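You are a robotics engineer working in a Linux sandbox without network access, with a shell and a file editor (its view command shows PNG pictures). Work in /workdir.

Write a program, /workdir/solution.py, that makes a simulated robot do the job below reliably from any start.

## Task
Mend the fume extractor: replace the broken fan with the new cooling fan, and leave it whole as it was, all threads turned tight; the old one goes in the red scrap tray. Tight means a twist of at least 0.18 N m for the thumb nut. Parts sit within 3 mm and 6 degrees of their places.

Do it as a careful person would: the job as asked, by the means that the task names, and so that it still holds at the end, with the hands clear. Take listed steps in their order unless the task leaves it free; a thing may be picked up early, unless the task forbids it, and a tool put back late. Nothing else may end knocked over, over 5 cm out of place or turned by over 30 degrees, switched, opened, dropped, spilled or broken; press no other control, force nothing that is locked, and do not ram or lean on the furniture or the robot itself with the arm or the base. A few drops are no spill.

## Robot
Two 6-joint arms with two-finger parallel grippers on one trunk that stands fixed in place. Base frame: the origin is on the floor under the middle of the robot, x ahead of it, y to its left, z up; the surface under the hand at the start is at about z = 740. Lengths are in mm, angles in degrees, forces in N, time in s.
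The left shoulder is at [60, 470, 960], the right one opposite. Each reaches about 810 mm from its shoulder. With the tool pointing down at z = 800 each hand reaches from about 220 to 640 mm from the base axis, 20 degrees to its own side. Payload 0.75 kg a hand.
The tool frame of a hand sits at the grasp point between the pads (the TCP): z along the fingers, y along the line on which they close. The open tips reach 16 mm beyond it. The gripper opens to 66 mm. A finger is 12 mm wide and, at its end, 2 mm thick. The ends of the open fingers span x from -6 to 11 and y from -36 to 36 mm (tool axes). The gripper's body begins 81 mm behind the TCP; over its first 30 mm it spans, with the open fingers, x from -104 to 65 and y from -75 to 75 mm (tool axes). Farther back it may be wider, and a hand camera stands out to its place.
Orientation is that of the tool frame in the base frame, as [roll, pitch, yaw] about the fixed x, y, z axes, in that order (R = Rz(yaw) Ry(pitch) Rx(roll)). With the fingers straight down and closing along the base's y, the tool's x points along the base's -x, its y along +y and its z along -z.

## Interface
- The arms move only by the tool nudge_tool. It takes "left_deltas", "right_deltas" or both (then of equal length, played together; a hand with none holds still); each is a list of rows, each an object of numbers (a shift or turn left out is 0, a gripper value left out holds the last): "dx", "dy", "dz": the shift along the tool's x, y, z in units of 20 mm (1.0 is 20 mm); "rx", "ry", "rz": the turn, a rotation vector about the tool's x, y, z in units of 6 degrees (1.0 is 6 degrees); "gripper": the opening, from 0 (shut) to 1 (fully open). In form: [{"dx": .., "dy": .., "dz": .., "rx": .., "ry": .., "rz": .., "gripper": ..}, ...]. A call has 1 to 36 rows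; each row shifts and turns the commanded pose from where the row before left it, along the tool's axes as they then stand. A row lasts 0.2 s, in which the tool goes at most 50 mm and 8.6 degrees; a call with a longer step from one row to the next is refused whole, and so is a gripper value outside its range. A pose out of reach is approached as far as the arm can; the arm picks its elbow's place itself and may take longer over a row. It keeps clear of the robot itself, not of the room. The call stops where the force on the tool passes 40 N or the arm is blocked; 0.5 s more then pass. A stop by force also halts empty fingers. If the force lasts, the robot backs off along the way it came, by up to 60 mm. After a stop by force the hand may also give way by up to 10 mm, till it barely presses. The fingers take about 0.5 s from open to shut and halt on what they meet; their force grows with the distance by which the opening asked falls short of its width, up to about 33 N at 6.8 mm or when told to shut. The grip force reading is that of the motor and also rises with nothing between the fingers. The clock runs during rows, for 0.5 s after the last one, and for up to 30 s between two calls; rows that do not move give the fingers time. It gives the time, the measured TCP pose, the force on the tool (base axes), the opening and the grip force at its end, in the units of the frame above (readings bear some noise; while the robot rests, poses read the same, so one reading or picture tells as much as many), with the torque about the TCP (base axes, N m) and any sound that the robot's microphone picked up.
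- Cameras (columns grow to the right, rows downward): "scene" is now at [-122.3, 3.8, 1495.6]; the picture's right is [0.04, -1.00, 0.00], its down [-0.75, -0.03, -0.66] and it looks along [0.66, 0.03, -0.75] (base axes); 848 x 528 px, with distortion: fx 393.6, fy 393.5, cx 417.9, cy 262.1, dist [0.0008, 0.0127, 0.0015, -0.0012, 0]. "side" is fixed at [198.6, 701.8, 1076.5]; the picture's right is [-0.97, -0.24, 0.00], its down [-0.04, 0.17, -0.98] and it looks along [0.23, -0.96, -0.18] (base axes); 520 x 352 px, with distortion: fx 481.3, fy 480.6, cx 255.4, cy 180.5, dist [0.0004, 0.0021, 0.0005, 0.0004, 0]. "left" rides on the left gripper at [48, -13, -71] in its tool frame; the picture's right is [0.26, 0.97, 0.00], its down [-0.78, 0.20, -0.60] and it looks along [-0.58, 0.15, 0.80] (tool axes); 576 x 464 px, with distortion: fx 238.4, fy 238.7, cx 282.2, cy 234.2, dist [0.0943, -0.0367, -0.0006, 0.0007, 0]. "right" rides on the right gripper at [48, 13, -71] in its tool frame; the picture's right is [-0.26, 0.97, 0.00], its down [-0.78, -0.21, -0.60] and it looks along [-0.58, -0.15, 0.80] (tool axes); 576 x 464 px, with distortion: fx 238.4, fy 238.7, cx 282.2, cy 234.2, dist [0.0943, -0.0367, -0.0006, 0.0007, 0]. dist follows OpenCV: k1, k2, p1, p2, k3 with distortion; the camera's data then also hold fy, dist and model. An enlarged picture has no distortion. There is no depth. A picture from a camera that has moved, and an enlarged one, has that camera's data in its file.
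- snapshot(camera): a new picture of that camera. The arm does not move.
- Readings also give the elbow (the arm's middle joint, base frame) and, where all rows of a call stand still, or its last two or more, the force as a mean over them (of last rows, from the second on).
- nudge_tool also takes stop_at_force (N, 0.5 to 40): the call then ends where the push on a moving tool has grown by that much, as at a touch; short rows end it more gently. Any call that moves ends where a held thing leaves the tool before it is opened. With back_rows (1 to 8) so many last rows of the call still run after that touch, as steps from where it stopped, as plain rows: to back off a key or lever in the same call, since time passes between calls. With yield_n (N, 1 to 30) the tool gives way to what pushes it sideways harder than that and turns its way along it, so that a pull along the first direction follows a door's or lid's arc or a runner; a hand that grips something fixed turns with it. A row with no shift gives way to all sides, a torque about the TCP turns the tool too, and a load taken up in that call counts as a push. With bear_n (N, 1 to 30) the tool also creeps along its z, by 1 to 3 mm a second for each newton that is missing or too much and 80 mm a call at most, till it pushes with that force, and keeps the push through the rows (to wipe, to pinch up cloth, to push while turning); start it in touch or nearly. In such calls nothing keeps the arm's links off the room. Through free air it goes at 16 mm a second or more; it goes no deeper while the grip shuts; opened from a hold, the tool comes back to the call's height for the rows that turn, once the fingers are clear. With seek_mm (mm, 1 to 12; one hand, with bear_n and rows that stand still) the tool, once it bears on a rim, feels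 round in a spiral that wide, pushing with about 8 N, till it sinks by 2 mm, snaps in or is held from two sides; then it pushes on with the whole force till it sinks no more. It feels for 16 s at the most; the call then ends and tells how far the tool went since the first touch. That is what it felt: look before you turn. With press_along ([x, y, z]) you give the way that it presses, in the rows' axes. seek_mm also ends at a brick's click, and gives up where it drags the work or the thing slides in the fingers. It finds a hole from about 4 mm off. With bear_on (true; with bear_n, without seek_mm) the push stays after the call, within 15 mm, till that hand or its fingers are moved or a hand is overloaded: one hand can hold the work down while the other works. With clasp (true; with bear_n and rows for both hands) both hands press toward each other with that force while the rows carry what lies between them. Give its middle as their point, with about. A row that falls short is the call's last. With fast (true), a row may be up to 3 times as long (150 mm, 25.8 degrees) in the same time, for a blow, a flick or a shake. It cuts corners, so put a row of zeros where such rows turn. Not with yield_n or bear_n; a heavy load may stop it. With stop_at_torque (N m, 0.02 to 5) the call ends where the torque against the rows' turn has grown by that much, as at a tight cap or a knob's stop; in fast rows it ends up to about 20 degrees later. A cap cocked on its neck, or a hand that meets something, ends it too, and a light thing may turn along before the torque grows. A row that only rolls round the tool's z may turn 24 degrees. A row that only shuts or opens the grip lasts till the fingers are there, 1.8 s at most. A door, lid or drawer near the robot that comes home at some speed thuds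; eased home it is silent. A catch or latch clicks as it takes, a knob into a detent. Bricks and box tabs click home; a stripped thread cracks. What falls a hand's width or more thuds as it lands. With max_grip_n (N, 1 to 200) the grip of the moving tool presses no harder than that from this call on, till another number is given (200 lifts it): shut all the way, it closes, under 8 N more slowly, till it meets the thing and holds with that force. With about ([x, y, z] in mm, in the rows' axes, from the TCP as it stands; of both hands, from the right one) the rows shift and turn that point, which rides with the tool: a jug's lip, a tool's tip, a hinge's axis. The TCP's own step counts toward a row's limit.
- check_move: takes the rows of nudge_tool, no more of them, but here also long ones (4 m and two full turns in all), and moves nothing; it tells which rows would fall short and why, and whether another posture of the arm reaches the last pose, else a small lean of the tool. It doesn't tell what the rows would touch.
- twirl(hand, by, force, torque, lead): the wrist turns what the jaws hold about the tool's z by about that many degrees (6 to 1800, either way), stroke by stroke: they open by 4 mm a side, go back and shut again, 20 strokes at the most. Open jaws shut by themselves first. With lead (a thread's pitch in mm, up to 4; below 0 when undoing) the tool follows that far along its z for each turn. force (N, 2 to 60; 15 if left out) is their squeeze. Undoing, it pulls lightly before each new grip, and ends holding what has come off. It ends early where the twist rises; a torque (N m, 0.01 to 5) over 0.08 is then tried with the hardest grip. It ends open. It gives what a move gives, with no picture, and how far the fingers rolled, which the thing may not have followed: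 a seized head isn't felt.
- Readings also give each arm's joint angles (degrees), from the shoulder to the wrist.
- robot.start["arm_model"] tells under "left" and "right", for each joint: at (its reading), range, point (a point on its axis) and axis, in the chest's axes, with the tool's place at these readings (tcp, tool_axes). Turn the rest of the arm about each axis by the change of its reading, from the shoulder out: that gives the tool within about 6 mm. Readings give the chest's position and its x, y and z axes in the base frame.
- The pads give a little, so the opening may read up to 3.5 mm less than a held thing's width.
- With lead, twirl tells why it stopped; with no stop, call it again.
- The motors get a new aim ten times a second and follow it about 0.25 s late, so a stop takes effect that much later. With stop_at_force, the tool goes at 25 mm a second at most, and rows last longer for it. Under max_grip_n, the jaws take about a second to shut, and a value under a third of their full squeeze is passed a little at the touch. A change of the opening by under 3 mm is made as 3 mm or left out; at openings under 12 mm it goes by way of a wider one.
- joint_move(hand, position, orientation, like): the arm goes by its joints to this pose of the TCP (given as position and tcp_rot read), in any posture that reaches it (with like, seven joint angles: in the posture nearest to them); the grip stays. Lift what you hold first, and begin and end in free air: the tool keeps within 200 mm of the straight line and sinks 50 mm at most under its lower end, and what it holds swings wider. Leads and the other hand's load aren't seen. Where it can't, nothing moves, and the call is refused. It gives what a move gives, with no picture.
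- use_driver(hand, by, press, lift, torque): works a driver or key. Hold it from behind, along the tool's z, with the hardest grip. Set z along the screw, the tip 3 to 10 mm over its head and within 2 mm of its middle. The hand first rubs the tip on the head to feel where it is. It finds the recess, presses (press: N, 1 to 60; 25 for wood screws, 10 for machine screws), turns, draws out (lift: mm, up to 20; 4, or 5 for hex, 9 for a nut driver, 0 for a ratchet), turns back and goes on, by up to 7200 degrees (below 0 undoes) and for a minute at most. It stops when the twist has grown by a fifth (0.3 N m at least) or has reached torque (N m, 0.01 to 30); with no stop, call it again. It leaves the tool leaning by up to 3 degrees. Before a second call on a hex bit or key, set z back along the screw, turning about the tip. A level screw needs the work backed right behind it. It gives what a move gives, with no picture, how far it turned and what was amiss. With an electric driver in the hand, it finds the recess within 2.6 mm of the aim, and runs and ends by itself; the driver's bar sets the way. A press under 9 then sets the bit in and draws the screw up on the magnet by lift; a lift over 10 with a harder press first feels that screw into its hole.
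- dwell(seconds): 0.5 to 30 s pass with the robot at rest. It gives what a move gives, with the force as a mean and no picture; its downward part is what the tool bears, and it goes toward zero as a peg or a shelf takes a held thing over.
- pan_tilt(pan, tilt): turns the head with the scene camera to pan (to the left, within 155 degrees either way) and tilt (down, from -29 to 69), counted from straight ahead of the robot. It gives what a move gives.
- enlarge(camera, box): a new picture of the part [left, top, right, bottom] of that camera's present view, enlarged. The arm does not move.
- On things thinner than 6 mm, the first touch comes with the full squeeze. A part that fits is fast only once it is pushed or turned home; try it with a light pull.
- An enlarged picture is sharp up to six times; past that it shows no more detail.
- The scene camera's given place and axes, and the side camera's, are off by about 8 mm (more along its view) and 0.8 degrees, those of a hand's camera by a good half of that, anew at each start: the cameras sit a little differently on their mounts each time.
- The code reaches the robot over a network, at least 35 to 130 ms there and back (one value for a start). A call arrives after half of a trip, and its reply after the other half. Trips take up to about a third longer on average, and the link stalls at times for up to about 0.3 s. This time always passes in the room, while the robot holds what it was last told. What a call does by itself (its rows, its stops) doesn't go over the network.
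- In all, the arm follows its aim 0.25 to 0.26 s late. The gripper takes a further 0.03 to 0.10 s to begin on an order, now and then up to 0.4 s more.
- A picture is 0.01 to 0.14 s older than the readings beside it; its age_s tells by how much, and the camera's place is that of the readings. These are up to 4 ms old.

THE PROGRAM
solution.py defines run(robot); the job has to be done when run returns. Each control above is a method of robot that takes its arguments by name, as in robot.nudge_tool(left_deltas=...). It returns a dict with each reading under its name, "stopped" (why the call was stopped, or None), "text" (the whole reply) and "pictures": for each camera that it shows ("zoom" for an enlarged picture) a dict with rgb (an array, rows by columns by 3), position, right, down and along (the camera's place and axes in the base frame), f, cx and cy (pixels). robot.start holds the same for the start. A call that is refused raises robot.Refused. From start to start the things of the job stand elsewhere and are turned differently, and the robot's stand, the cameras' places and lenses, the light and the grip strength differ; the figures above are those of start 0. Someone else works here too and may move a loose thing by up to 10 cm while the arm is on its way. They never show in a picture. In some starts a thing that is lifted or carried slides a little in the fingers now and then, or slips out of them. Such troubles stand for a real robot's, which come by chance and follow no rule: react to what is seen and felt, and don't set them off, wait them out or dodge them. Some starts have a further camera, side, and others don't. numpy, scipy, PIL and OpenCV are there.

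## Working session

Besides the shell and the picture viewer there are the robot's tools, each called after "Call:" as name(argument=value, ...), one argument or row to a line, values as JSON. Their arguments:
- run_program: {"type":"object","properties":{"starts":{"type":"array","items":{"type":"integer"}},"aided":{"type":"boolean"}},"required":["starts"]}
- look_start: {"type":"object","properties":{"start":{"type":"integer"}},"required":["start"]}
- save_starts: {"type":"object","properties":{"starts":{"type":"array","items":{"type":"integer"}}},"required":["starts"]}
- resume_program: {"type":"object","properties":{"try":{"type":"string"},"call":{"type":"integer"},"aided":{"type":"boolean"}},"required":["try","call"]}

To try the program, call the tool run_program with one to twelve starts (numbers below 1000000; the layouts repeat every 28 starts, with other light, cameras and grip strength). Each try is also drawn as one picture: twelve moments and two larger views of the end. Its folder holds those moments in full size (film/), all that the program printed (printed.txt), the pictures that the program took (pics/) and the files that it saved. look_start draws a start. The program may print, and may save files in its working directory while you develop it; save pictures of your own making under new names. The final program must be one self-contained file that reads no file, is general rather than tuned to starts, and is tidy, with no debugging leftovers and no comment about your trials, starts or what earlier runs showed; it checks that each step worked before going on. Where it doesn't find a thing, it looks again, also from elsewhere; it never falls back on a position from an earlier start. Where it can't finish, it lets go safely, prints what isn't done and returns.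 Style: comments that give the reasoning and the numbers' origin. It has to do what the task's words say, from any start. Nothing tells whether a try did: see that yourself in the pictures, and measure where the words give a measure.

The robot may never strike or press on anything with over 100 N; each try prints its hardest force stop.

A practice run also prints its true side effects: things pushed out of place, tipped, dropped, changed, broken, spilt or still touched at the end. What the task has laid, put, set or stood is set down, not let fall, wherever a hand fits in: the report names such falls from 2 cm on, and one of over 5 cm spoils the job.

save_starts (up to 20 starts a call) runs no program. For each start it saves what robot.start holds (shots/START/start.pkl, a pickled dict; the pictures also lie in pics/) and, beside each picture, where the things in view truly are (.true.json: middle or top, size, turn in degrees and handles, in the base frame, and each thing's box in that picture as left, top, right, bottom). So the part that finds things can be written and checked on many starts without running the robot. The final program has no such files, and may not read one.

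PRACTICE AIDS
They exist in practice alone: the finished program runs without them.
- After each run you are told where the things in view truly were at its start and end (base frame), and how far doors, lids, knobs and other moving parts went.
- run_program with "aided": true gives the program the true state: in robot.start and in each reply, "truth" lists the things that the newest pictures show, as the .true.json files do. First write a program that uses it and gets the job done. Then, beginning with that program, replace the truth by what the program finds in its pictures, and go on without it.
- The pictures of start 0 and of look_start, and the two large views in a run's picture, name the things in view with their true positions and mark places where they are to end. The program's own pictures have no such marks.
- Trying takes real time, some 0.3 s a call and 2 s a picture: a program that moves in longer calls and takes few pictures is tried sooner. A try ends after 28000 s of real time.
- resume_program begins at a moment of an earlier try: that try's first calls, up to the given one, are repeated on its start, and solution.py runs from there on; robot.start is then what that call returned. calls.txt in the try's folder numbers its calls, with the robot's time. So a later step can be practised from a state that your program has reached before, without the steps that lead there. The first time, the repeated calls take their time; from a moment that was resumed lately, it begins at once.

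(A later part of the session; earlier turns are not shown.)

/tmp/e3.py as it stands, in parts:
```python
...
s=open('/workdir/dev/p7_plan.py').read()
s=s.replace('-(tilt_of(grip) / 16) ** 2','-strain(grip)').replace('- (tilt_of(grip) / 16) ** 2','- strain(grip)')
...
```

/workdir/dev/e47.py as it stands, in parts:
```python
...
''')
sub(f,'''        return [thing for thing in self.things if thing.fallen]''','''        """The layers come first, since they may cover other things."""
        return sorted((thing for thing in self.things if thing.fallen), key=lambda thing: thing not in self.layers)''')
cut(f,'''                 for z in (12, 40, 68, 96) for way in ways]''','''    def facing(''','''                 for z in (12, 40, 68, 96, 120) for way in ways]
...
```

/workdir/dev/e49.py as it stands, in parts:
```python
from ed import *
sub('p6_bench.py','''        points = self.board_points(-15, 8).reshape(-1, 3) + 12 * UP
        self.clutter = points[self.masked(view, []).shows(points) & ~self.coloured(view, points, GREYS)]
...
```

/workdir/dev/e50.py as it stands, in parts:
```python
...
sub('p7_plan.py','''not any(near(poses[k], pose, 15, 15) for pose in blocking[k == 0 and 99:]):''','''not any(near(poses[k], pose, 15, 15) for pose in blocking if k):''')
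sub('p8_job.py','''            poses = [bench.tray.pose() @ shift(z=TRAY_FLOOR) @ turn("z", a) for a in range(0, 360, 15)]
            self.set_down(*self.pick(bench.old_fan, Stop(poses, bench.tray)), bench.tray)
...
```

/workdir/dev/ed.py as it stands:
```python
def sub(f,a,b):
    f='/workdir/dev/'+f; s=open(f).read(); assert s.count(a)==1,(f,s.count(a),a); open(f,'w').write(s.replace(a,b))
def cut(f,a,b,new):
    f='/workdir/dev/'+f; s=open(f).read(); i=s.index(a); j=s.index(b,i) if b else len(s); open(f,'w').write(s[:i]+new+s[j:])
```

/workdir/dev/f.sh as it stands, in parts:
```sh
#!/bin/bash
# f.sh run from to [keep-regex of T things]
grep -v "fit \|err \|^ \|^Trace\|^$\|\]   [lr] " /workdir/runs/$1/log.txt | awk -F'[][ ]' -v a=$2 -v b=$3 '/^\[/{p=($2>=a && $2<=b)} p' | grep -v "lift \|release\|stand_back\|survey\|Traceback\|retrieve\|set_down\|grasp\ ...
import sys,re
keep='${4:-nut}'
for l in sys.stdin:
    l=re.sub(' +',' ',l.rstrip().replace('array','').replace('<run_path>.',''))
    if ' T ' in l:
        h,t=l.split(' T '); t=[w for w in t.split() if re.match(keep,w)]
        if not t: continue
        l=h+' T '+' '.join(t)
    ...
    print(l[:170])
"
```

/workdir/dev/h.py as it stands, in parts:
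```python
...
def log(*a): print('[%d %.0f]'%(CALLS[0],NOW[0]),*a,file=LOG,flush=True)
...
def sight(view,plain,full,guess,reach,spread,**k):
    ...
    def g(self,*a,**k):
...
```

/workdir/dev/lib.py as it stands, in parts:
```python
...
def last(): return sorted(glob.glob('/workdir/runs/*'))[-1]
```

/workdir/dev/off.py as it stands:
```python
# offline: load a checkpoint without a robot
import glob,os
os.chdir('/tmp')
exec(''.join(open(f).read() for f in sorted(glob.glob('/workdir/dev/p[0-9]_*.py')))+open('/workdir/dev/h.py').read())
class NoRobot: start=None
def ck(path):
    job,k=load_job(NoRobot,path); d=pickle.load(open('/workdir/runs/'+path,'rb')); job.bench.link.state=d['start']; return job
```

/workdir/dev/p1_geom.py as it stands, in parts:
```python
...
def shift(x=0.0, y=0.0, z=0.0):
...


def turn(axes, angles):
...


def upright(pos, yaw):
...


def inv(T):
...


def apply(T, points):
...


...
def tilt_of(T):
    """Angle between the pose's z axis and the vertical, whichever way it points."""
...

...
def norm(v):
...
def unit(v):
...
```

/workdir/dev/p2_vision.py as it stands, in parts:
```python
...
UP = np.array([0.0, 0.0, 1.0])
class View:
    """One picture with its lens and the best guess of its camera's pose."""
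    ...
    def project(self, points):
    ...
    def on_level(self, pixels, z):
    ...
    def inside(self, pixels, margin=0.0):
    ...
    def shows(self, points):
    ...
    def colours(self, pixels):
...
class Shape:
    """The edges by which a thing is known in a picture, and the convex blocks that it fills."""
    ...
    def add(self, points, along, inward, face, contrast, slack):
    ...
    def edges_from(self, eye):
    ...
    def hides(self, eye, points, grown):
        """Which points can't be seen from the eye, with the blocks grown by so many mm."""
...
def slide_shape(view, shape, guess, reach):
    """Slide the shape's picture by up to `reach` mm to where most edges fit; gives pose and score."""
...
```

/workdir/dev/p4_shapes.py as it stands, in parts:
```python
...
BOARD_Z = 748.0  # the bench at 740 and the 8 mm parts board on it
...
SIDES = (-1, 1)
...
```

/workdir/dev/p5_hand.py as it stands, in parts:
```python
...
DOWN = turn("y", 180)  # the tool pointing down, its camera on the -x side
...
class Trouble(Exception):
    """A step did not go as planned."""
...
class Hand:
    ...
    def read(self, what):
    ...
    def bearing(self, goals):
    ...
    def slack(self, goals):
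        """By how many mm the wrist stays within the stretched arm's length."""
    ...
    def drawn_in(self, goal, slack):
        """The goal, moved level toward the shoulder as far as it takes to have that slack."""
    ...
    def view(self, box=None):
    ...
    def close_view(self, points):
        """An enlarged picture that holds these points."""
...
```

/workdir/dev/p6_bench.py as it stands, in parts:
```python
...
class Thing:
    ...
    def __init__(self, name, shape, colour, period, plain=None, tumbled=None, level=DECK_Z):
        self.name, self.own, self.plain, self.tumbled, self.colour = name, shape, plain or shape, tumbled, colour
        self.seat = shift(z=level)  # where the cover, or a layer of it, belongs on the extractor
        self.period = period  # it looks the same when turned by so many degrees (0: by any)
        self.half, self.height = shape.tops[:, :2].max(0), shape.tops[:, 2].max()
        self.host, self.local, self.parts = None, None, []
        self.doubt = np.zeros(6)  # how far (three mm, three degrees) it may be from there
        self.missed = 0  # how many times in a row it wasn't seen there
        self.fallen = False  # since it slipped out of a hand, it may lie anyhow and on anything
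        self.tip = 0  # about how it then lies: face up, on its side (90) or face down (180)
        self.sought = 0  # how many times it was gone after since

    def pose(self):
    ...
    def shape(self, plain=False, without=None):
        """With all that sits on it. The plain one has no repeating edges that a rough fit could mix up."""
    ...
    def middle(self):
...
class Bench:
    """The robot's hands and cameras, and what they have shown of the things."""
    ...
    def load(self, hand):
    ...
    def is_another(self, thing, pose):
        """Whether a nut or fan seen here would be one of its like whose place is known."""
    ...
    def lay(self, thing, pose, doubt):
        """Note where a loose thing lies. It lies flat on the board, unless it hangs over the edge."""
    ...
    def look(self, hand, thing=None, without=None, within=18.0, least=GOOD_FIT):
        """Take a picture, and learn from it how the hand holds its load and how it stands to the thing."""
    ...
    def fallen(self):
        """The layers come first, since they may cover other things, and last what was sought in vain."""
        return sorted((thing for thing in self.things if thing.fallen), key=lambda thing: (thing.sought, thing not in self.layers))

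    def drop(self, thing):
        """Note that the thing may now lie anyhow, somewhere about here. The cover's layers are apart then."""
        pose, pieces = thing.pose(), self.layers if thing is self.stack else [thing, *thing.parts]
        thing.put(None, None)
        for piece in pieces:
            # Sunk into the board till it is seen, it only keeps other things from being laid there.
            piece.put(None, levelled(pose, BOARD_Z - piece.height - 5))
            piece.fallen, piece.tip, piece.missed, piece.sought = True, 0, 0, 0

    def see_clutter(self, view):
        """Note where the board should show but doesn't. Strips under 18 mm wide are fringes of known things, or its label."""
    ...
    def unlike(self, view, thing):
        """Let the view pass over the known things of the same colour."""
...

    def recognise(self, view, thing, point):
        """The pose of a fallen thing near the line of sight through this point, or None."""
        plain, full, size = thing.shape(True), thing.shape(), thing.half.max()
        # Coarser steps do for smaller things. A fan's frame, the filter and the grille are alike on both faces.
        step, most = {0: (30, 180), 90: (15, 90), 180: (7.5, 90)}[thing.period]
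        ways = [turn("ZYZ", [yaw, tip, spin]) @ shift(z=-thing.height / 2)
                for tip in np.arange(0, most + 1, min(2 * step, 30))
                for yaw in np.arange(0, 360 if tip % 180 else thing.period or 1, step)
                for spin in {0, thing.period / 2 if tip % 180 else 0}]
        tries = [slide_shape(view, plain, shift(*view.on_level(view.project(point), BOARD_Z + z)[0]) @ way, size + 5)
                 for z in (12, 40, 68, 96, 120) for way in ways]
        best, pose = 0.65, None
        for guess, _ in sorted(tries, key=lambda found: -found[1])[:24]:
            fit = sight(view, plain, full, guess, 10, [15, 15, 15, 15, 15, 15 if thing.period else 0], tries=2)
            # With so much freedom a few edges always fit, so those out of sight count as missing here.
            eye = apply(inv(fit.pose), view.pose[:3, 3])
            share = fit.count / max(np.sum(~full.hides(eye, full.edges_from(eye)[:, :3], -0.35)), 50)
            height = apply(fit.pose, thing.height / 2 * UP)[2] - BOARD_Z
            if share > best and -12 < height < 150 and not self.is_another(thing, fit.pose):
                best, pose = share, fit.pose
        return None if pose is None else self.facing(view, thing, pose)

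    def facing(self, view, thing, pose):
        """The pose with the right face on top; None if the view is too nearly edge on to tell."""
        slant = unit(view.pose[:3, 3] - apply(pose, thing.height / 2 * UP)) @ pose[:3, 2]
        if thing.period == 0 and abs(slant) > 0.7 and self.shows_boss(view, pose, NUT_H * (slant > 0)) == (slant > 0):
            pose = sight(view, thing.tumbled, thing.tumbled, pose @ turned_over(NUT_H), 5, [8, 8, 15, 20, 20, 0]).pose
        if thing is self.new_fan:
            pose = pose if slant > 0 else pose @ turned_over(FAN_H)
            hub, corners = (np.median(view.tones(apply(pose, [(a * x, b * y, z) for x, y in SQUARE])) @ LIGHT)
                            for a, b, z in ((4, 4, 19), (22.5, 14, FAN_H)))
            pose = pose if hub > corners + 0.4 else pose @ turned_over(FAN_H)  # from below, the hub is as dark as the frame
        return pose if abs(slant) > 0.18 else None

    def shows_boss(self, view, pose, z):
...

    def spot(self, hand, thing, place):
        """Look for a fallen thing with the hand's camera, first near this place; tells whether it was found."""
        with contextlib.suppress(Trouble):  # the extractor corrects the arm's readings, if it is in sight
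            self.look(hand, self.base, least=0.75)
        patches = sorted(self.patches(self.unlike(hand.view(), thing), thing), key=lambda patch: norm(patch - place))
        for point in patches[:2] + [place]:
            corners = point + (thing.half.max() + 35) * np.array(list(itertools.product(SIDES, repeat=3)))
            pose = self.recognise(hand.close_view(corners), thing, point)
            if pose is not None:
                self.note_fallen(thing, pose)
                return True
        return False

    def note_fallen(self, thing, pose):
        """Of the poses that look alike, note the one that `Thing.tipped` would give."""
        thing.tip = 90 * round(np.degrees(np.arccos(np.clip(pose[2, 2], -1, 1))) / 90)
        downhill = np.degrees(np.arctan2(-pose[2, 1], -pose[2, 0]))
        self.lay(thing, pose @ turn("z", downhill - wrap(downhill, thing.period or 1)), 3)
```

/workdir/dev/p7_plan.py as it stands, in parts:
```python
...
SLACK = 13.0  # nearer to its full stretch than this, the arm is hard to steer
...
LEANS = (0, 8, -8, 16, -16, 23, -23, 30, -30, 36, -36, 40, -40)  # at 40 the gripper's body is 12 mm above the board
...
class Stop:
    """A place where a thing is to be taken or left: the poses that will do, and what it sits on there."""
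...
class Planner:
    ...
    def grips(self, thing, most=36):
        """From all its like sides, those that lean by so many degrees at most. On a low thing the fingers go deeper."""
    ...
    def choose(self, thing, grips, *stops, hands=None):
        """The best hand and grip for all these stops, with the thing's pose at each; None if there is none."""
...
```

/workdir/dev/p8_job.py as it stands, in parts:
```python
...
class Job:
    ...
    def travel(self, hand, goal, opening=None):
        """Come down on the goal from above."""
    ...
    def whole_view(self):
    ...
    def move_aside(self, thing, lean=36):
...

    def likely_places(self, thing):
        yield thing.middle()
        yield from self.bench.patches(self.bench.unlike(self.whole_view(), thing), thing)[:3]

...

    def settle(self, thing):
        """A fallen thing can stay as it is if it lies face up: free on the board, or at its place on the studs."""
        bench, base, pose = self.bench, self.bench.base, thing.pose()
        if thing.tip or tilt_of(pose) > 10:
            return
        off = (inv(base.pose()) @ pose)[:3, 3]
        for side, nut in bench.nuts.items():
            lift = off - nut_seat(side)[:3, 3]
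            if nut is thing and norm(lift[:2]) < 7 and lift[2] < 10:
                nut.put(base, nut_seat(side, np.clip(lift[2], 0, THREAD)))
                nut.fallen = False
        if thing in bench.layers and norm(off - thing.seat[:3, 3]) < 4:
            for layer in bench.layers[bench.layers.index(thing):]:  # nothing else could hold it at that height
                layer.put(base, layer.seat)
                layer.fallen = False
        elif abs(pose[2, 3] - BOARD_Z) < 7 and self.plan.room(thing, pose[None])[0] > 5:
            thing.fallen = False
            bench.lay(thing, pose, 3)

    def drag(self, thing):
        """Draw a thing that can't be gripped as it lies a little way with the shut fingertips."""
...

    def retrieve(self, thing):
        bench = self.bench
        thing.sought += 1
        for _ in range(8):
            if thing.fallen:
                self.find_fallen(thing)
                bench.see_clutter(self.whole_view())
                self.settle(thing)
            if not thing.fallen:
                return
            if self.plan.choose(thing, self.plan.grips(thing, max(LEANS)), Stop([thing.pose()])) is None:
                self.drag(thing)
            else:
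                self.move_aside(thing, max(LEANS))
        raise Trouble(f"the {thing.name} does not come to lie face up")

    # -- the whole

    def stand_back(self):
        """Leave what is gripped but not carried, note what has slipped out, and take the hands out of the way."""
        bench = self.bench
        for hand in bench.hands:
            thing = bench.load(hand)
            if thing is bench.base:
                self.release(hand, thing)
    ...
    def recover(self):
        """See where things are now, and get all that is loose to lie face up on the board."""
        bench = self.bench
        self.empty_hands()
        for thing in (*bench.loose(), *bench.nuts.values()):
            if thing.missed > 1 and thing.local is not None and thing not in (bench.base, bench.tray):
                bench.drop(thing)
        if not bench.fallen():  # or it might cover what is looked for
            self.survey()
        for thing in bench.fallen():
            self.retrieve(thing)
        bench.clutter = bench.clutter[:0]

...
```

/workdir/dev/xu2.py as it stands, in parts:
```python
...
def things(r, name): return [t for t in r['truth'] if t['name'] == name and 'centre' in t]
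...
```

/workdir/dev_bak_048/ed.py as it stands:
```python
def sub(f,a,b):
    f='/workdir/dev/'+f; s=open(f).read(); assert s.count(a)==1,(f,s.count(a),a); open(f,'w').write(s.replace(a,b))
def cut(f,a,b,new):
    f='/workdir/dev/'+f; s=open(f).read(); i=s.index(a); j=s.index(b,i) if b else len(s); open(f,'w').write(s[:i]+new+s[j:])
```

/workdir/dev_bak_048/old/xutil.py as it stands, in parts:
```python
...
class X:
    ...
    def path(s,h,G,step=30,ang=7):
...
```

```bash
cd /workdir/dev; cat sv.py; for r in "050_start5 134 215" "050_start9 208 300"; do echo "== $r"; ./f.sh $r 'grille|filter|shroud' | head -42; done; R=/workdir/runs; python3 sv.py n $R/050_start1/r0228.pkl $R/050_start7/r0143.pkl $R/050_start8/r0241.pkl $R/050_start10/r0183.pkl
```

```text
import sys; sys.path.insert(0,'/workdir/dev')
from lib import *
def shp(d): s=Shape(); s.__dict__.update(d); return s
if __name__=='__main__':
    ims=[];names=[]
    for f in sys.argv[2:]:
        v,d=lv(f); ims.append(draw(v,[(shp(d['full']),d['pose'])],zoom=2,crop=sys.argv[1]=='c')); names.append(f.split('/')[-1])
    mont(ims,min(3,len(ims)),min(1000,1900//min(3,len(ims))),names)
== 050_start5 134 215
Trouble: sabotage
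[140 306] T shroud[424,-56,771]/-107/162 filter[460,-64,763]/-114/162 grille[493,-78,753]/-115/180
[140 306] RECO grille [466.5 -64.1 755. ] False [(50, 0.98, 74, 779)
[141 306] RECO grille [578.5 -88.1 755. ] False [(50, 0.96, 74, 805)
[142 306] RECO grille [415.7 -72.6 738. ] False [(46, 0.88, 73, 827)
[146 352] RECO grille [466.5 -60.1 755. ] False [(51, 0.98, 70, 823)
[147 352] RECO grille [582.5 -76.1 755. ] False [(47, 0.9, 95, 795)
[148 352] RECO grille [415.7 -72.6 738. ] False [(25, 0.93, 70, 768)
[152 404] RECO grille [466.5 -64.1 755. ] False [(32, 0.86, 92, 754)
[153 404] RECO grille [ 686.5 -160.1 755. ] False [(16, 0.94, 45, 757)
[154 404] RECO grille [415.7 -72.6 738. ] [447.3 -53. 771.3 76. 83.5] [(35, 0.92, 83, 770)
[156 456] choose grille None
Trouble: the grille is not where it was
[164 469] RECO filter [386.5 -48.1 757.1] [453.9 -56.3 763.9 66.2 16.6] [(162, 0.77, 16, 757)
[166 492] choose filter ('right', 'lean 0', [([455, -57, 757, 66])])
[166 492] choose filter ('left', 'lean -23', [([455, -57, 757, 66]), ([476, 149, 748 , 60 ])])
Trouble: the fingers did not get down beside the filter
[178 515] T shroud[423,-62,771]/-109/161
[178 515] RECO shroud [386.5 -48.1 764.8] False [(50, 0.96, 88, 813)
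[179 515] RECO shroud [662.6 379.9 764.8] False [(49, 0.92, 26, 767)
[180 515] RECO shroud [415.7 -72.6 731. ] False [(64, 0.96, 74, 846)
[184 577] RECO shroud [410.5 -48.1 764.8] False [(40, 0.77, 75, 788)
[185 577] RECO shroud [210.6 51.9 764.8] False [(50, 0.98, 54, 777)
[186 577] RECO shroud [415.7 -72.6 731. ] False [(65, 0.97, 70, 849)
[190 636] RECO shroud [406.5 -56.1 764.8] [393.6 -49.3 755.8 72. 94.1] [(45, 0.51, 67, 759)
[192 661] choose shroud None
[203 678] RECO shroud [414.5 -40.1 764.8] False [(50, 0.98, 74, 751)
[204 678] RECO shroud [462.6 63.9 764.8] [394.7 -39.3 765.4 64.4 87.5] [(36, 0.73, 87, 764)
[206 716] choose shroud None
Trouble: the shroud is not where it was
[214 729] RECO grille [470.5 -60.1 755. ] False [(50, 0.96, 78, 752)
[215 729] RECO grille [582.5 -36.1 755. ] False [(48, 0.91, 79, 741)
== 050_start9 208 300
Trouble: sabotage
[214 396] T shroud[371,38,800]/-145/34 filter[399,69,802]/-143/41 grille[491,54,753]/-133/0
[214 396] RECO grille [497.8 65.4 755. ] False [(46, 0.92, 94, 782)
[215 396] RECO grille [ 612.5 -159.3 755. ] False [(43, 0.96, 38, 780)
[216 396] RECO grille [356.8 -7.9 738. ] False [(49, 0.96, 93, 778)
[220 444] RECO grille [493.8 65.4 755. ] False [(49, 0.92, 93, 752)
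[221 444] RECO grille [585.4 -3.1 755. ] False [(49, 0.96, 112, 827)
[222 444] RECO grille [356.8 -7.9 738. ] False [(39, 0.75, 66, 808)
[226 493] RECO grille [485.1 -46.5 755. ] False [(40, 0.93, 72, 719)
[227 493] RECO grille [485.8 69.5 755. ] False [(42, 0.26, 32, 745)
[228 493] RECO grille [356.8 -7.9 738. ] False [(16, 1.0, 95, 772)
[234 543] RECO grille [489.8 61.4 755. ] False [(16, 1.0, 77, 843)
[235 543] RECO grille [ 660.3 -183.6 755. ] False [(37, 0.88, 47, 768)
[236 543] RECO grille [493.8 69.4 755. ] False [(48, 0.94, 74, 760)
[240 593] RECO grille [477.8 69.5 755. ] False [(360, 0.96, 0, 749)
[241 593] RECO grille [589.7 44.8 755. ] False [(27, 0.69, 110, 801)
[242 593] RECO grille [493.8 69.4 755. ] False [(357, 0.95, 0, 751)
[246 641] RECO grille [493.8 57.4 755. ] False [(45, 0.9, 91, 779)
[247 641] RECO grille [586.2 124.9 755. ] False [(28, 0.8, 38, 897)
[248 641] RECO grille [493.8 69.4 755. ] False [(46, 0.88, 87, 747)
[253 700] RECO grille [ 660.5 -163.6 755. ] False [(56, 0.79, 63, 799)
[254 700] RECO grille [545.4 -10.9 755. ] False [(33, 0.67, 83, 838)
[255 700] RECO grille [ 660.5 -159.6 755. ] False [(52, 0.6, 63, 788)
[259 740] RECO grille [ 660.7 -115.6 755. ] False [(46, 0.87, 81, 723)
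[260 740] RECO grille [ 636.1 -227.4 755. ] False [(12, 0.57, 115, 812)
[261 740] RECO grille [ 660.5 -159.6 755. ] False [(46, 0.85, 82, 741)
[265 788] RECO grille [ 660.5 -155.6 755. ] False [(43, 0.77, 63, 765)
[266 788] RECO grille [ 659.8 -275.6 755. ] False [(66, 0.68, 63, 739)
[267 788] RECO grille [ 660.5 -159.6 755. ] False [(48, 0.92, 73, 744)
[272 836] RECO grille [589.7 44.8 755. ] False [(48, 0.92, 77, 801)
[273 836] RECO grille [477.8 69.5 755. ] False [(39, 0.14, 24, 760)
[274 836] RECO grille [586.2 136.9 755. ] False [(29, 0.76, 95, 790)
[278 877] RECO grille [581.7 44.9 755. ] [ 506.3 52.7 753.8 -133.6 0.5] [(381, 0.98, 0, 748)
[280 896] choose grille ('right', 'lean 30', [([ 506, 52, 748, -133])])
[280 896] choose grille ('right', 'lean 30', [([ 506, 52, 748, -133]), ([511, -28, 748 , -90])])
Trouble: the fingers did not get down beside the grille
[292 916] T shroud[370,38,801]/-145/34 filter[398,68,803]/-143/41 grille[491,53,753]/-133/0
[292 916] RECO filter [385.7 50. 757.1] False [(124, 0.59, 37, 815)
[293 916] RECO filter [497.9 73.4 757.1] [415.3 66.2 803.5 35.9 40.8] [(198, 0.94, 40, 798)
[295 951] choose filter ('left', 'lean -40', [([411, 63, 798, 35])])
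[295 951] choose filter ('left', 'lean -40', [([411, 63, 798, 35]), ([ 432, 191, 748 , -150])])
```

View /workdir/pics/a.png

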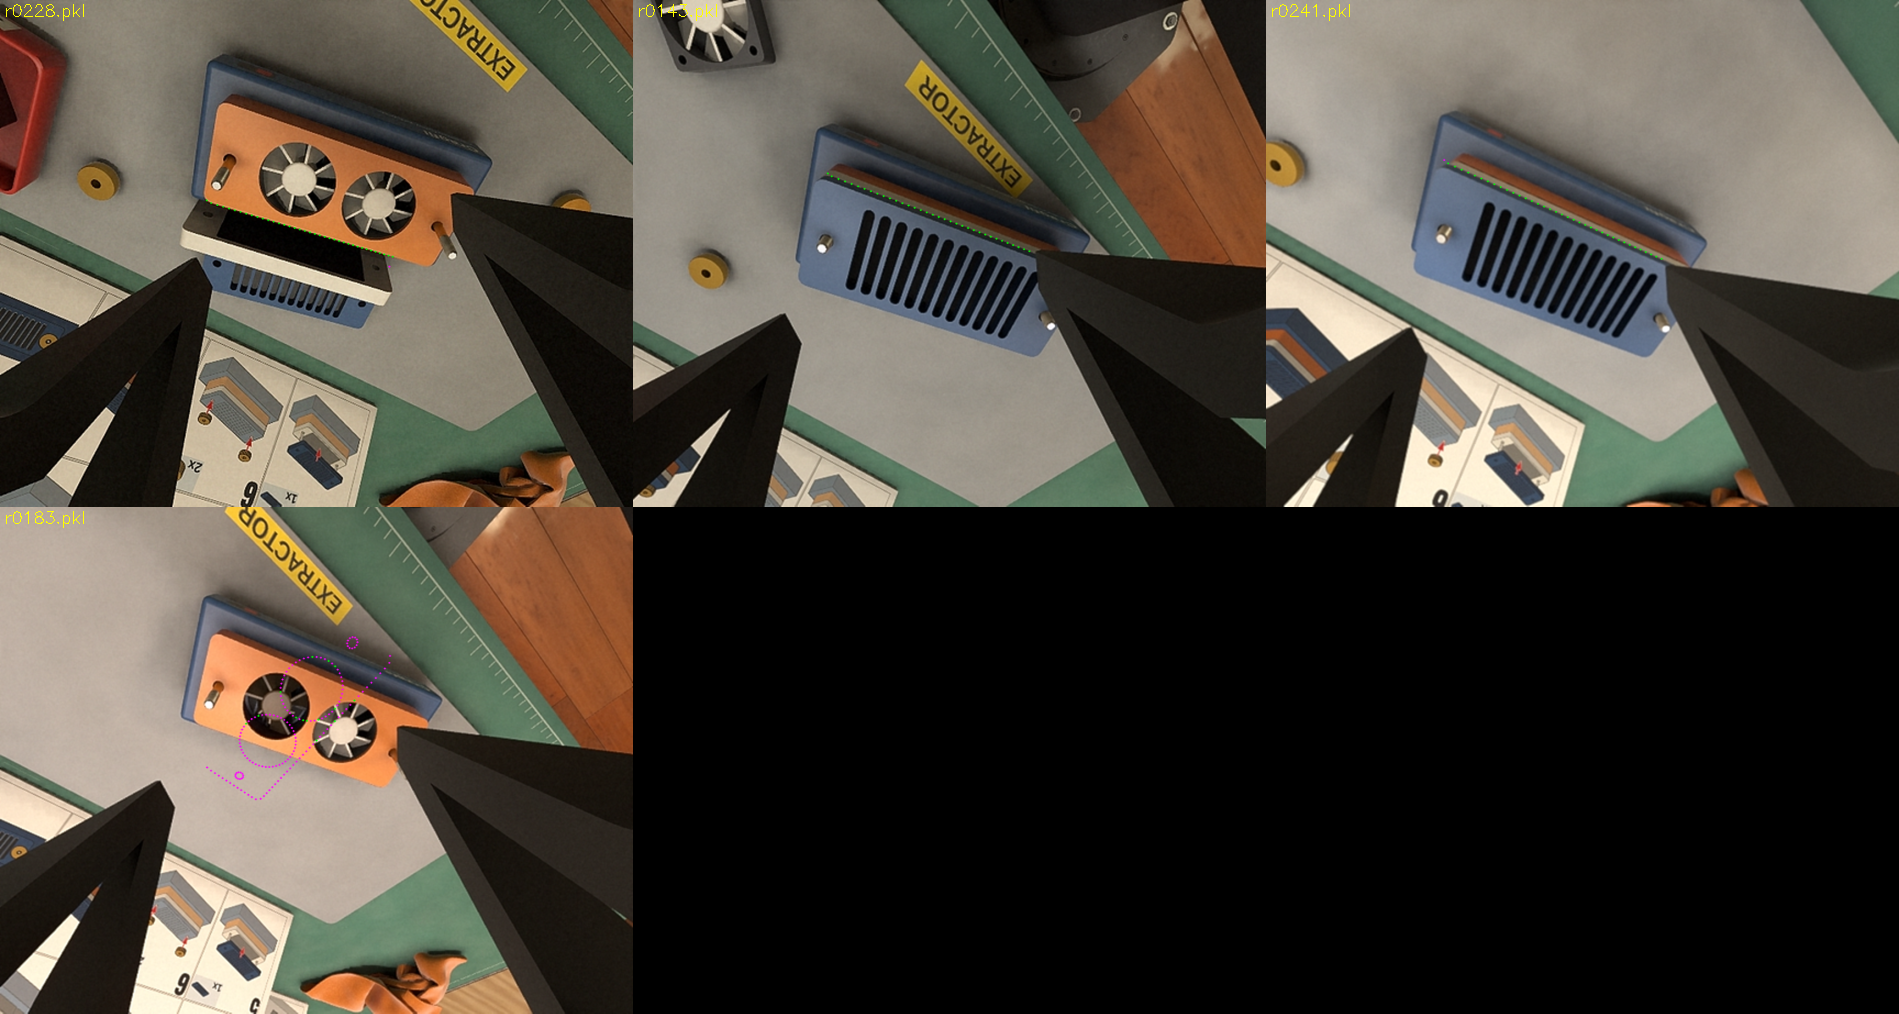

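```bash
cd /workdir/dev; cat > t37.py <<'E'
# collects pictures of fallen layers with their truth
import re,glob,pickle,os
import numpy as np
out=[]
for run in sorted(glob.glob('/workdir/runs/04[5-9]_start*')+glob.glob('/workdir/runs/05*_start*')):
    if not os.path.exists(run+'/log.txt'): continue
    T={}; base=None; last={}; 
    for l in open(run+'/log.txt'):
        if '    T ' in l:
            for m in re.findall(r'(shroud|filter|grille|base)(\[[^\]]*\])/([-\d.]+)/([\d.]+)',l): T[m[0]]=(np.array(eval(m[1])),float(m[2]),float(m[3]))
        m=re.match(r'\[\d+ \d+\] DONE extractor\[([^\]]*)\]',l)
        if m and 'base' in T: base=np.array(m[1].split(),float); off=base[:2]-T['base'][0][:2]
        m=re.match(r'\[(\d+) .*RECO (shroud|filter|grille) \[([^\]]*)\]',l)
        if m:
            f=run+'/r%04d.pkl'%int(m[1]); n=int(m[1])
            if os.path.exists(f):
                key=str({k:(v[0]//6).tolist() for k,v in T.items()})
                last.setdefault(key,[]).append(n)
                out.append((f,dict(T),np.r_[off,0],base,key))
pickle.dump(out,open('layerset.pk','wb'))
from collections import Counter
c=Counter((o[0].split('/')[3],o[4]) for o in out)
print(len(out),len(c))
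seen=set()
for o in out:
    k=(o[0].split('/')[3],o[4])
    if k not in seen: seen.add(k); print(k[0],o[0][-8:-4],c[k],' '.join('%s z%d/%d'%(n[:3],v[0][2],v[2]) for n,v in sorted(o[1].items()) if n!='base'))
E
python3 t37.py
```

```text
Traceback (most recent call last):
  File "/workdir/dev/t37.py", line 19, in <module>
    out.append((f,dict(T),np.r_[off,0],base,key))
                                ^^^
NameError: name 'off' is not defined
```

```bash
cd /workdir/dev; grep -m3 "    T " /workdir/runs/050_start1/log.txt | cut -c1-300; grep -m2 DONE /workdir/runs/050_start1/log.txt | cut -c1-100; grep -m3 "    T " /workdir/runs/045_start19/log.txt | cut -c1-300
```

```text
[11 14]    T base[461,-62,797]/-101/0 fan[300,-72,758]/40/0 shroud[461,-62,800]/-101/0 filter[461,-62,818]/-101/0 grille[461,-62,830]/-101/0 nut[473,1,842]/-101/0 nut[449,-126,842]/-101/0 tray[503,-264,763]/-89/0
[28 45]    T base[410,-39,797]/-73/0 shroud[410,-39,800]/-73/0 filter[410,-39,818]/-73/0 grille[410,-39,830]/-73/0 nut[391,23,842]/-73/0 nut[428,-101,842]/-73/0
[36 65]    T base[409,-40,797]/-73/0 shroud[409,-40,800]/-73/0 filter[409,-40,818]/-73/0 grille[409,-40,830]/-73/0 nut[428,-102,842]/-153/0
[18 25] DONE extractor[477 -55 748  80] scrap[ 520 -256  748   91] cover[477 -55 788  80] new[314 -6
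[29 48] DONE extractor[424 -32 748 108] scrap[ 520 -256  748   91] cover[424 -32 788 108] new[314 -6
[211 395]    T base[318,-20,797]/-110/0 fan[327,4,798]/-110/0 fan[309,-43,798]/160/0 shroud[461,119,760]/-90/0 filter[461,119,778]/-90/0 grille[461,119,790]/-90/0 nut[342,164,755]/21/0 nut[416,-139,755]/-34/0 broken[335,-361,762]/-162/0 tray[346,-364,763]/169/0
[217 403]    T shroud[460,121,770]/-90/1 filter[460,120,788]/-90/1 grille[460,120,800]/-90/1
[224 414]    T shroud[457,121,760]/-91/0 filter[462,121,778]/-92/0 grille[459,122,790]/-90/0
```

```bash
cd /workdir/dev; sed -i "s/T={}; base=None; last={}; /T={}; base=None; last={}; off=np.zeros(2)/" t37.py; python3 t37.py
```

```text
1022 41
045_start19 0226 1 fil z778/0 gri z790/0 shr z760/0
045_start19 0246 7 fil z778/0 gri z753/0 shr z760/0
047_start0 0147 9 fil z853/0 gri z865/0 shr z800/0
047_start0 0186 2 fil z853/0 gri z753/0 shr z800/0
047_start11 0238 14 fil z766/155 gri z753/180 shr z771/155
047_start3 0309 1 fil z818/0 gri z830/0 shr z800/0
047_start3 0328 3 fil z818/0 gri z753/0 shr z800/0
047_start3 0380 2 fil z754/0 gri z753/0 shr z800/0
047_start4 0154 1 fil z818/0 gri z830/0 shr z800/0
047_start4 0174 3 fil z818/0 gri z753/0 shr z800/0
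047_start4 0219 2 fil z754/0 gri z753/0 shr z800/0
047_start7 0171 164 fil z766/157 gri z753/180 shr z773/156
047_start8 0305 6 fil z780/38 gri z768/32 shr z778/46
047_start9 0150 1 fil z770/17 gri z764/14 shr z780/16
047_start9 0169 2 fil z770/17 gri z753/0 shr z780/16
048_start0 0313 1 fil z778/0 gri z790/0 shr z760/0
048_start0 0333 1 fil z778/0 gri z778/26 shr z760/0
048_start0 0354 6 fil z778/0 gri z770/40 shr z760/0
048_start1 0154 1 fil z818/0 gri z830/0 shr z800/0
048_start10 0482 1 fil z818/0 gri z830/0 shr z800/0
048_start2 0269 5 fil z777/18 gri z788/18 shr z760/0
048_start3 0154 6 fil z775/55 gri z775/55 shr z810/21
048_start8 0259 208 fil z764/180 gri z753/180 shr z777/90
048_start9 0149 1 fil z778/0 gri z790/0 shr z760/0
048_start9 0178 1 fil z778/0 gri z753/0 shr z760/0
048_start9 0199 1 fil z778/0 gri z753/0 shr z760/0
050_start1 0228 87 fil z777/90 gri z753/180 shr z800/0
050_start10 0163 83 fil z754/0 gri z766/0 shr z800/0
050_start5 0140 10 fil z763/162 gri z753/180 shr z771/162
050_start5 0178 7 fil z763/162 gri z753/180 shr z771/161
050_start5 0203 20 fil z763/162 gri z753/180 shr z771/161
050_start5 0264 2 fil z762/165 gri z753/180 shr z769/165
050_start5 0278 1 fil z762/165 gri z753/180 shr z766/167
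050_start5 0291 13 fil z764/180 gri z753/180 shr z777/90
050_start5 0357 11 fil z762/172 gri z753/180 shr z777/90
050_start7 0142 75 fil z818/0 gri z830/0 shr z800/0
050_start8 0239 114 fil z818/0 gri z830/0 shr z800/0
050_start9 0214 31 fil z802/41 gri z753/0 shr z800/34
050_start9 0292 2 fil z803/41 gri z753/0 shr z801/34
050_start9 0319 35 fil z754/0 gri z753/0 shr z801/34
050_start9 0444 81 fil z754/0 gri z753/0 shr z773/0
```

```bash
cd /workdir/dev; cat > e52.py <<'E'
from ed import *
cut('p6_bench.py','    def recognise(self, view, thing, point):','    def facing(self','''    def recognise(self, view, thing, point):
        """The pose of a fallen thing near the line of sight through this point, or None."""
        plain, full, size = thing.shape(True), thing.shape(), thing.half.max()
        # Coarser steps do for smaller things. A fan's frame, the filter and the grille are alike on both faces.
        step, most = {0: (30, 180), 90: (15, 90), 180: (7.5, 90)}[thing.period]
        ways = [turn("ZYZ", [yaw, tip, spin]) @ shift(z=-thing.height / 2)
                for tip in np.arange(0, most + 1, min(2 * step, 30))
                for yaw in np.arange(0, 360 if tip % 180 else thing.period or 1, step)
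                for spin in {0, thing.period / 2 if tip % 180 else 0}]
        seats = []
        if thing in self.layers:  # edge on, any straight line would pass for one; and none stands on its end
            ways = [way for way in ways if unit(view.pose[:3, 3] - point) @ way[:3, 2] > 0.4 and abs(way[2, 0]) < 0.75]
            seats = [self.base.pose() @ thing.seat]

        def guesses():
            yield from seats
            tries = [slide_shape(view, plain, shift(*view.on_level(view.project(point), BOARD_Z + z)[0]) @ way, size + 5)
                     for z in (12, 40, 68, 96, 120) for way in ways]
            yield from (guess for guess, _ in sorted(tries, key=lambda found: -found[1])[:24])
        best, pose = 0.65, None
        for guess in guesses():
            fit = sight(view, plain, full, guess, 10, [15, 15, 15, 15, 15, 15 if thing.period else 0], tries=2)
            # With so much freedom a few edges always fit, so those out of sight count as missing, up to a large number.
            eye = apply(inv(fit.pose), view.pose[:3, 3])
            edges = np.sum(~full.hides(eye, full.edges_from(eye)[:, :3], -0.35))
            share = min(fit.share, fit.count / (0.6 * len(full.edges) if seats else max(edges, 50)))
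            height = apply(fit.pose, thing.height / 2 * UP)[2] - BOARD_Z
            if share > best and -12 < height < 150 and not self.is_another(thing, fit.pose):
                best, pose = share, fit.pose
            if seats and best > 0.85:
                break
        return None if pose is None else self.facing(view, thing, pose)

''')
E
python3 e52.py
cat > t38.py <<'E'
exec(open('/workdir/dev/off.py').read())
import time
S=pickle.load(open('/workdir/dev/layerset.pk','rb')); groups={}
for o in S: groups.setdefault((o[0].split('/')[3],o[4]),[]).append(o)
job=ck('048_start0/ck1.pk'); b=job.bench
part=int(sys.argv[1]); g=np.random.default_rng(0)
for n,(k,L) in enumerate(groups.items()):
    if n%2!=part or k[0].startswith('045'): continue
    poses=[]
    for f,T,off,base,_ in L:
        d=pickle.load(open(f,'rb')); v=View(d['pic'])
        if any(norm(v.pose[:3,3]-p)<20 for p in poses) or len(poses)>=2: continue
        if not v.inside(v.project(np.array([t[0]+off for n_,t in T.items() if n_ in('shroud','filter','grille')])),30).any(): continue
        poses.append(v.pose[:3,3])
        for blocks,p in d['hiders']: s=Shape(); s.blocks=blocks; v.hiders.append((s,p))
        b.lay(b.base,upright(base[:3],base[3]),1); out=[]
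        for t in b.layers:
            t.fallen=True; c=T[t.name][0]+off
            if not v.inside(v.project(c),30): out.append('%s out'%t.name[:3]); continue
            t0=time.time(); RECO.clear(); pose=Bench.recognise.__closure__[1].cell_contents(b,v,t,c+np.r_[g.normal(0,15,2),0]) if False else _rec(b,v,t,c+np.r_[g.normal(0,15,2),0])
            if pose is None: out.append('%s z%d/%d -- %s'%(t.name[:3],c[2],T[t.name][2],sorted(RECO)[-1][:2]))
            else:
                e=apply(pose,t.height/2*UP)-c; tip=np.degrees(np.arccos(pose[2,2])); 
                out.append('%s z%d/%d %s %s/%d %s'%(t.name[:3],c[2],T[t.name][2],'ok' if norm(e)<12 else 'BAD',e.round().astype(int),tip,sorted(RECO)[-1][:2]))
        print(k[0][1:],f[-8:-4],' | '.join(out),flush=True)
E
sed -i 's/^_wrap(Bench,.recognise.,_reco)/_rec=Bench.recognise; _wrap(Bench,"recognise",_reco)/' h.py; sed -i 's/Bench.recognise.__closure__.* if False else //' t38.py
export OMP_NUM_THREADS=1 OPENBLAS_NUM_THREADS=1; (timeout 570 python3 t38.py 0 > /tmp/a.txt 2>&1 &); timeout 570 python3 t38.py 1 > /tmp/b.txt 2>&1; cat /tmp/a.txt /tmp/b.txt | sed 's/  */ /g'
```

```text
47_start0 0147 gri z865/0 ok [-1 0 1]/0 (316, 1.0) | fil z853/0 -- (106, 0.51) | shr z800/0 -- (32, 0.23)
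47_start0 0153 gri z865/0 ok [-1 1 0]/0 (362, 1.0) | fil z853/0 -- (67, 0.48) | shr z800/0 -- (38, 0.17)
47_start11 0238 gri z753/180 ok [-4 -5 1]/3 (268, 0.71) | fil z766/155 ok [ 5 -2 -6]/32 (135, 0.68) | shr z771/155 -- (94, 0.5)
47_start11 0244 gri z753/180 ok [-2 -7 -1]/1 (292, 0.91) | fil z766/155 ok [-2 -4 -1]/24 (113, 0.72) | shr z771/155 -- (86, 0.45)
47_start3 0328 gri z753/0 ok [1 0 2]/0 (365, 1.0) | fil z818/0 ok [0 0 2]/0 (91, 1.0) | shr z800/0 -- (46, 0.32)
47_start3 0332 gri z753/0 -- (130, 0.76) | fil z818/0 ok [-1 -1 2]/0 (183, 1.0) | shr z800/0 -- (62, 0.32)
47_start4 0154 gri z830/0 ok [ 1 -1 0]/0 (338, 0.97) | fil z818/0 -- (87, 0.55) | shr z800/0 -- (55, 0.31)
47_start4 0219 gri z753/0 -- (181, 1.0) | fil z754/0 ok [6 2 1]/1 (210, 1.0) | shr z800/0 ok [-6 6 5]/2 (176, 0.8)
47_start4 0224 gri z753/0 -- (86, 0.24) | fil z754/0 -- (79, 0.42) | shr z800/0 ok [ 1 -1 0]/0 (199, 0.95)
47_start8 0305 gri z768/32 ok [ 2 0 -3]/33 (282, 0.96) | fil z780/38 -- (102, 0.53) | shr z778/46 -- (79, 0.39)
47_start8 0313 gri z768/32 ok [ 2 0 -2]/33 (367, 0.98) | fil z780/38 -- (91, 0.44) | shr z778/46 -- (75, 0.38)
47_start9 0169 gri z753/0 ok [ 0 -2 0]/0 (337, 0.99) | fil out | shr out
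47_start9 0173 gri z753/0 ok [-5 -2 -2]/0 (276, 0.78) | fil z770/17 ok [ 1 -1 1]/17 (210, 1.0) | shr z780/16 -- (93, 0.57)
48_start0 0333 gri z778/26 ok [2 2 1]/25 (354, 1.0) | fil z778/0 ok [0 4 2]/1 (86, 0.67) | shr z760/0 -- (35, 0.32)
48_start1 0154 gri z830/0 ok [-1 0 0]/0 (354, 0.95) | fil z818/0 -- (108, 0.51) | shr z800/0 -- (84, 0.4)
48_start2 0269 gri z788/18 BAD [-16 -62 -22]/5 (387, 1.0) | fil z777/18 -- (93, 0.44) | shr z760/0 -- (55, 0.41)
48_start2 0279 gri z788/18 BAD [-22 -52 -31]/6 (384, 0.99) | fil z777/18 -- (96, 0.46) | shr z760/0 -- (121, 0.55)
48_start8 0260 gri out | fil out | shr z777/90 -- (66, 0.42)
48_start8 0265 gri z753/180 -- (79, 0.26) | fil z764/180 ok [ 0 -5 5]/0 (171, 1.0) | shr z777/90 -- (112, 0.53)
47_start0 0186 gri z753/0 ok [ 2 4 -2]/1 (338, 0.99) | fil out | shr out
47_start0 0190 gri out | fil z853/0 ok [1 0 1]/0 (152, 1.0) | shr z800/0 -- (35, 0.24)
47_start3 0309 gri z830/0 ok [0 0 1]/0 (348, 1.0) | fil z818/0 -- (92, 0.48) | shr z800/0 -- (68, 0.35)
47_start3 0380 gri z753/0 -- (80, 1.0) | fil z754/0 ok [1 2 3]/0 (210, 1.0) | shr out
47_start3 0384 gri z753/0 -- (55, 0.15) | fil out | shr z800/0 ok [-1 0 1]/0 (148, 0.96)
47_start4 0174 gri z753/0 ok [9 0 3]/0 (375, 1.0) | fil out | shr z800/0 -- (13, 0.13)
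47_start4 0179 gri z753/0 -- (100, 0.27) | fil z818/0 ok [ 0 -1 1]/0 (169, 1.0) | shr z800/0 -- (75, 0.39)
47_start7 0171 gri z753/180 -- (133, 0.35) | fil z766/157 ok [ 5 -1 7]/26 (172, 0.82) | shr z773/156 -- (89, 0.43)
47_start7 0177 gri z753/180 -- (205, 0.6) | fil z766/157 ok [ 3 5 -1]/26 (147, 0.7) | shr z773/156 -- (95, 0.52)
47_start9 0150 gri z764/14 ok [ 1 -1 -1]/14 (386, 0.99) | fil z770/17 ok [ 2 -2 -2]/18 (137, 0.65) | shr z780/16 -- (63, 0.8)
48_start0 0313 gri z790/0 ok [1 0 2]/0 (338, 1.0) | fil z778/0 -- (76, 0.42) | shr z760/0 -- (54, 0.29)
48_start0 0354 gri z770/40 ok [2 4 2]/39 (385, 1.0) | fil z778/0 ok [1 5 2]/1 (130, 0.98) | shr z760/0 -- (53, 0.24)
48_start10 0482 gri z830/0 ok [2 0 0]/0 (364, 0.95) | fil z818/0 -- (108, 0.51) | shr z800/0 -- (89, 0.41)
48_start3 0154 gri z775/55 ok [ 2 -3 0]/54 (366, 0.97) | fil z775/55 -- (95, 0.45) | shr z810/21 ok [ 0 -1 0]/20 (181, 1.0)
48_start3 0159 gri z775/55 ok [ 2 -1 0]/54 (378, 1.0) | fil z775/55 -- (77, 0.37) | shr z810/21 ok [0 0 0]/21 (140, 0.99)
48_start9 0149 gri z790/0 BAD [11 9 20]/4 (373, 1.0) | fil z778/0 -- (107, 0.51) | shr z760/0 -- (96, 0.46)
48_start9 0199 gri z753/0 BAD [33 -3 17]/7 (341, 1.0) | fil z778/0 BAD [21 2 34]/7 (142, 1.0) | shr z760/0 -- (69, 0.31)
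50_start10 0163 gri z766/0 ok [ 3 4 -1]/0 (357, 0.92) | fil z754/0 -- (89, 0.42) | shr out
50_start10 0167 gri z766/0 ok [ 4 5 -2]/0 (214, 0.95) | fil z754/0 -- (92, 0.44) | shr z800/0 ok [-4 -7 6]/0 (170, 0.77)
50_start5 0178 gri z753/180 -- (219, 0.56) | fil z763/162 ok [-2 -1 1]/16 (163, 0.78) | shr z771/161 -- (108, 0.51)
```

```bash
cd /workdir/dev; cat > e53.py <<'E'
from ed import *
cut('p6_bench.py','    def spot(self, hand, thing, place):','    def note_fallen','''    def spot(self, hand, place):
        """Look for the fallen things with the hand's camera, first near this place; gives those that it shows."""
        with contextlib.suppress(Trouble):  # the extractor corrects the arm's readings, if it is in sight
            self.look(hand, self.base, least=0.75)
        seen = []
        for thing in self.fallen():
            size, patches = thing.half.max(), self.patches(self.unlike(hand.view(), thing), thing)
            points = sorted(patches, key=lambda patch: norm(patch - place))[:2]
            for point in points + [place] * all(norm(point - place) > size for point in points):
                corners = point + (size + 35) * np.array(list(itertools.product(SIDES, repeat=3)))
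                pose = self.recognise(hand.close_view(corners), thing, point)
                if pose is not None:
                    self.note_fallen(thing, pose)
                    seen.append(thing)
                    break
        return seen

''')
sub('p6_bench.py','''        """The layers come first, since they may cover other things, and last what was sought in vain."""
        return sorted((thing for thing in self.things if thing.fallen), key=lambda thing: (thing.sought, thing not in self.layers))
''','''        return [thing for thing in self.things if thing.fallen]
''')
sub('p6_bench.py','''        self.sought = 0  # how many times it was gone after since
''','''        self.fumbled = 0  # how many times a hand failed to move it since
''')
sub('p6_bench.py','piece.missed, piece.sought = True','piece.missed, piece.fumbled = True')
cut('p8_job.py','    def likely_places(self, thing):','    def settle(self','''    def likely_places(self):
        """Where the things fell, then where the scene camera shows their colours."""
        bench = self.bench
        yield from (thing.middle() for thing in bench.fallen())
        for thing in bench.fallen():
            yield from bench.patches(bench.unlike(self.whole_view(), thing), thing)[:3]

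    def find_fallen(self):
        """Look closely and from several sides till some of the fallen things show; others may lie under them."""
        visited = []
        for place in self.likely_places():
            if any(norm((place - other)[:2]) < 40 for other in visited):
                continue
            visited.append(place)
            hand = max(self.bench.hands, key=lambda hand: hand.slack(shift(*place) @ DOWN))
            for yaw in (0, -65, 65):
                post = upright((max(place[0], 320), place[1], 960), hand.bearing(shift(*place)) + yaw * hand.side) @ shift(-40) @ DOWN
                try:
                    self.travel(hand, hand.drawn_in(post, SLACK), opening=66)
                except Trouble as trouble:
                    print(f"Looking from elsewhere, since {trouble}.")
                    continue
                seen = self.bench.spot(hand, place)
                if seen:
                    return seen
        raise Trouble(f"the fallen {self.bench.fallen()[0].name} was not found")

''')
cut('p8_job.py','    def retrieve(self, thing):','    # -- the whole','''    def retrieve(self):
        """Get all that has fallen to lie face up and free, the uppermost first."""
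        bench = self.bench
        for _ in range(12):
            if not bench.fallen():
                return
            seen = self.find_fallen()
            bench.see_clutter(self.whole_view())
            for thing in seen:
                self.settle(thing)
            for thing in sorted(set(seen) & set(bench.fallen()), key=lambda thing: (thing.fumbled, -thing.middle()[2]))[:1]:
                thing.fumbled += 1
                if self.plan.choose(thing, self.plan.grips(thing, max(LEANS)), Stop([thing.pose()])) is None:
                    self.drag(thing)
                else:
                    self.move_aside(thing, max(LEANS))
                thing.fumbled -= 1
        raise Trouble("what has fallen does not come to lie face up")

''')
sub('p8_job.py','''        for thing in bench.fallen():
            self.retrieve(thing)
''','''        self.retrieve()
''')
sub('p8_job.py','''        if thing.tip or tilt_of(pose) > 10:
''','''        if not thing.fallen or thing.tip or tilt_of(pose) > 10:
''')
E
python3 e53.py; grep -n "sought" p*.py h.py; grep -n "CK [48]@" /workdir/runs/050_start{1,5,7,8,9,10}/log.txt; python3 pic.py 3 630 050_start5:139 050_start5:291 050_start5:357 050_start9:292 050_start9:444 048_start8:265
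```

```text
/workdir/runs/050_start1/log.txt:276:[124 272] CK 4@124
/workdir/runs/050_start1/log.txt:444:[210 384] CK 8@210
/workdir/runs/050_start5/log.txt:271:[119 273] CK 4@119
/workdir/runs/050_start7/log.txt:294:[126 288] CK 4@126
/workdir/runs/050_start8/log.txt:295:[131 293] CK 4@131
/workdir/runs/050_start8/log.txt:438:[203 410] CK 8@203
/workdir/runs/050_start9/log.txt:258:[113 256] CK 4@113
/workdir/runs/050_start9/log.txt:427:[195 362] CK 8@195
/workdir/runs/050_start10/log.txt:288:[131 299] CK 4@131
```

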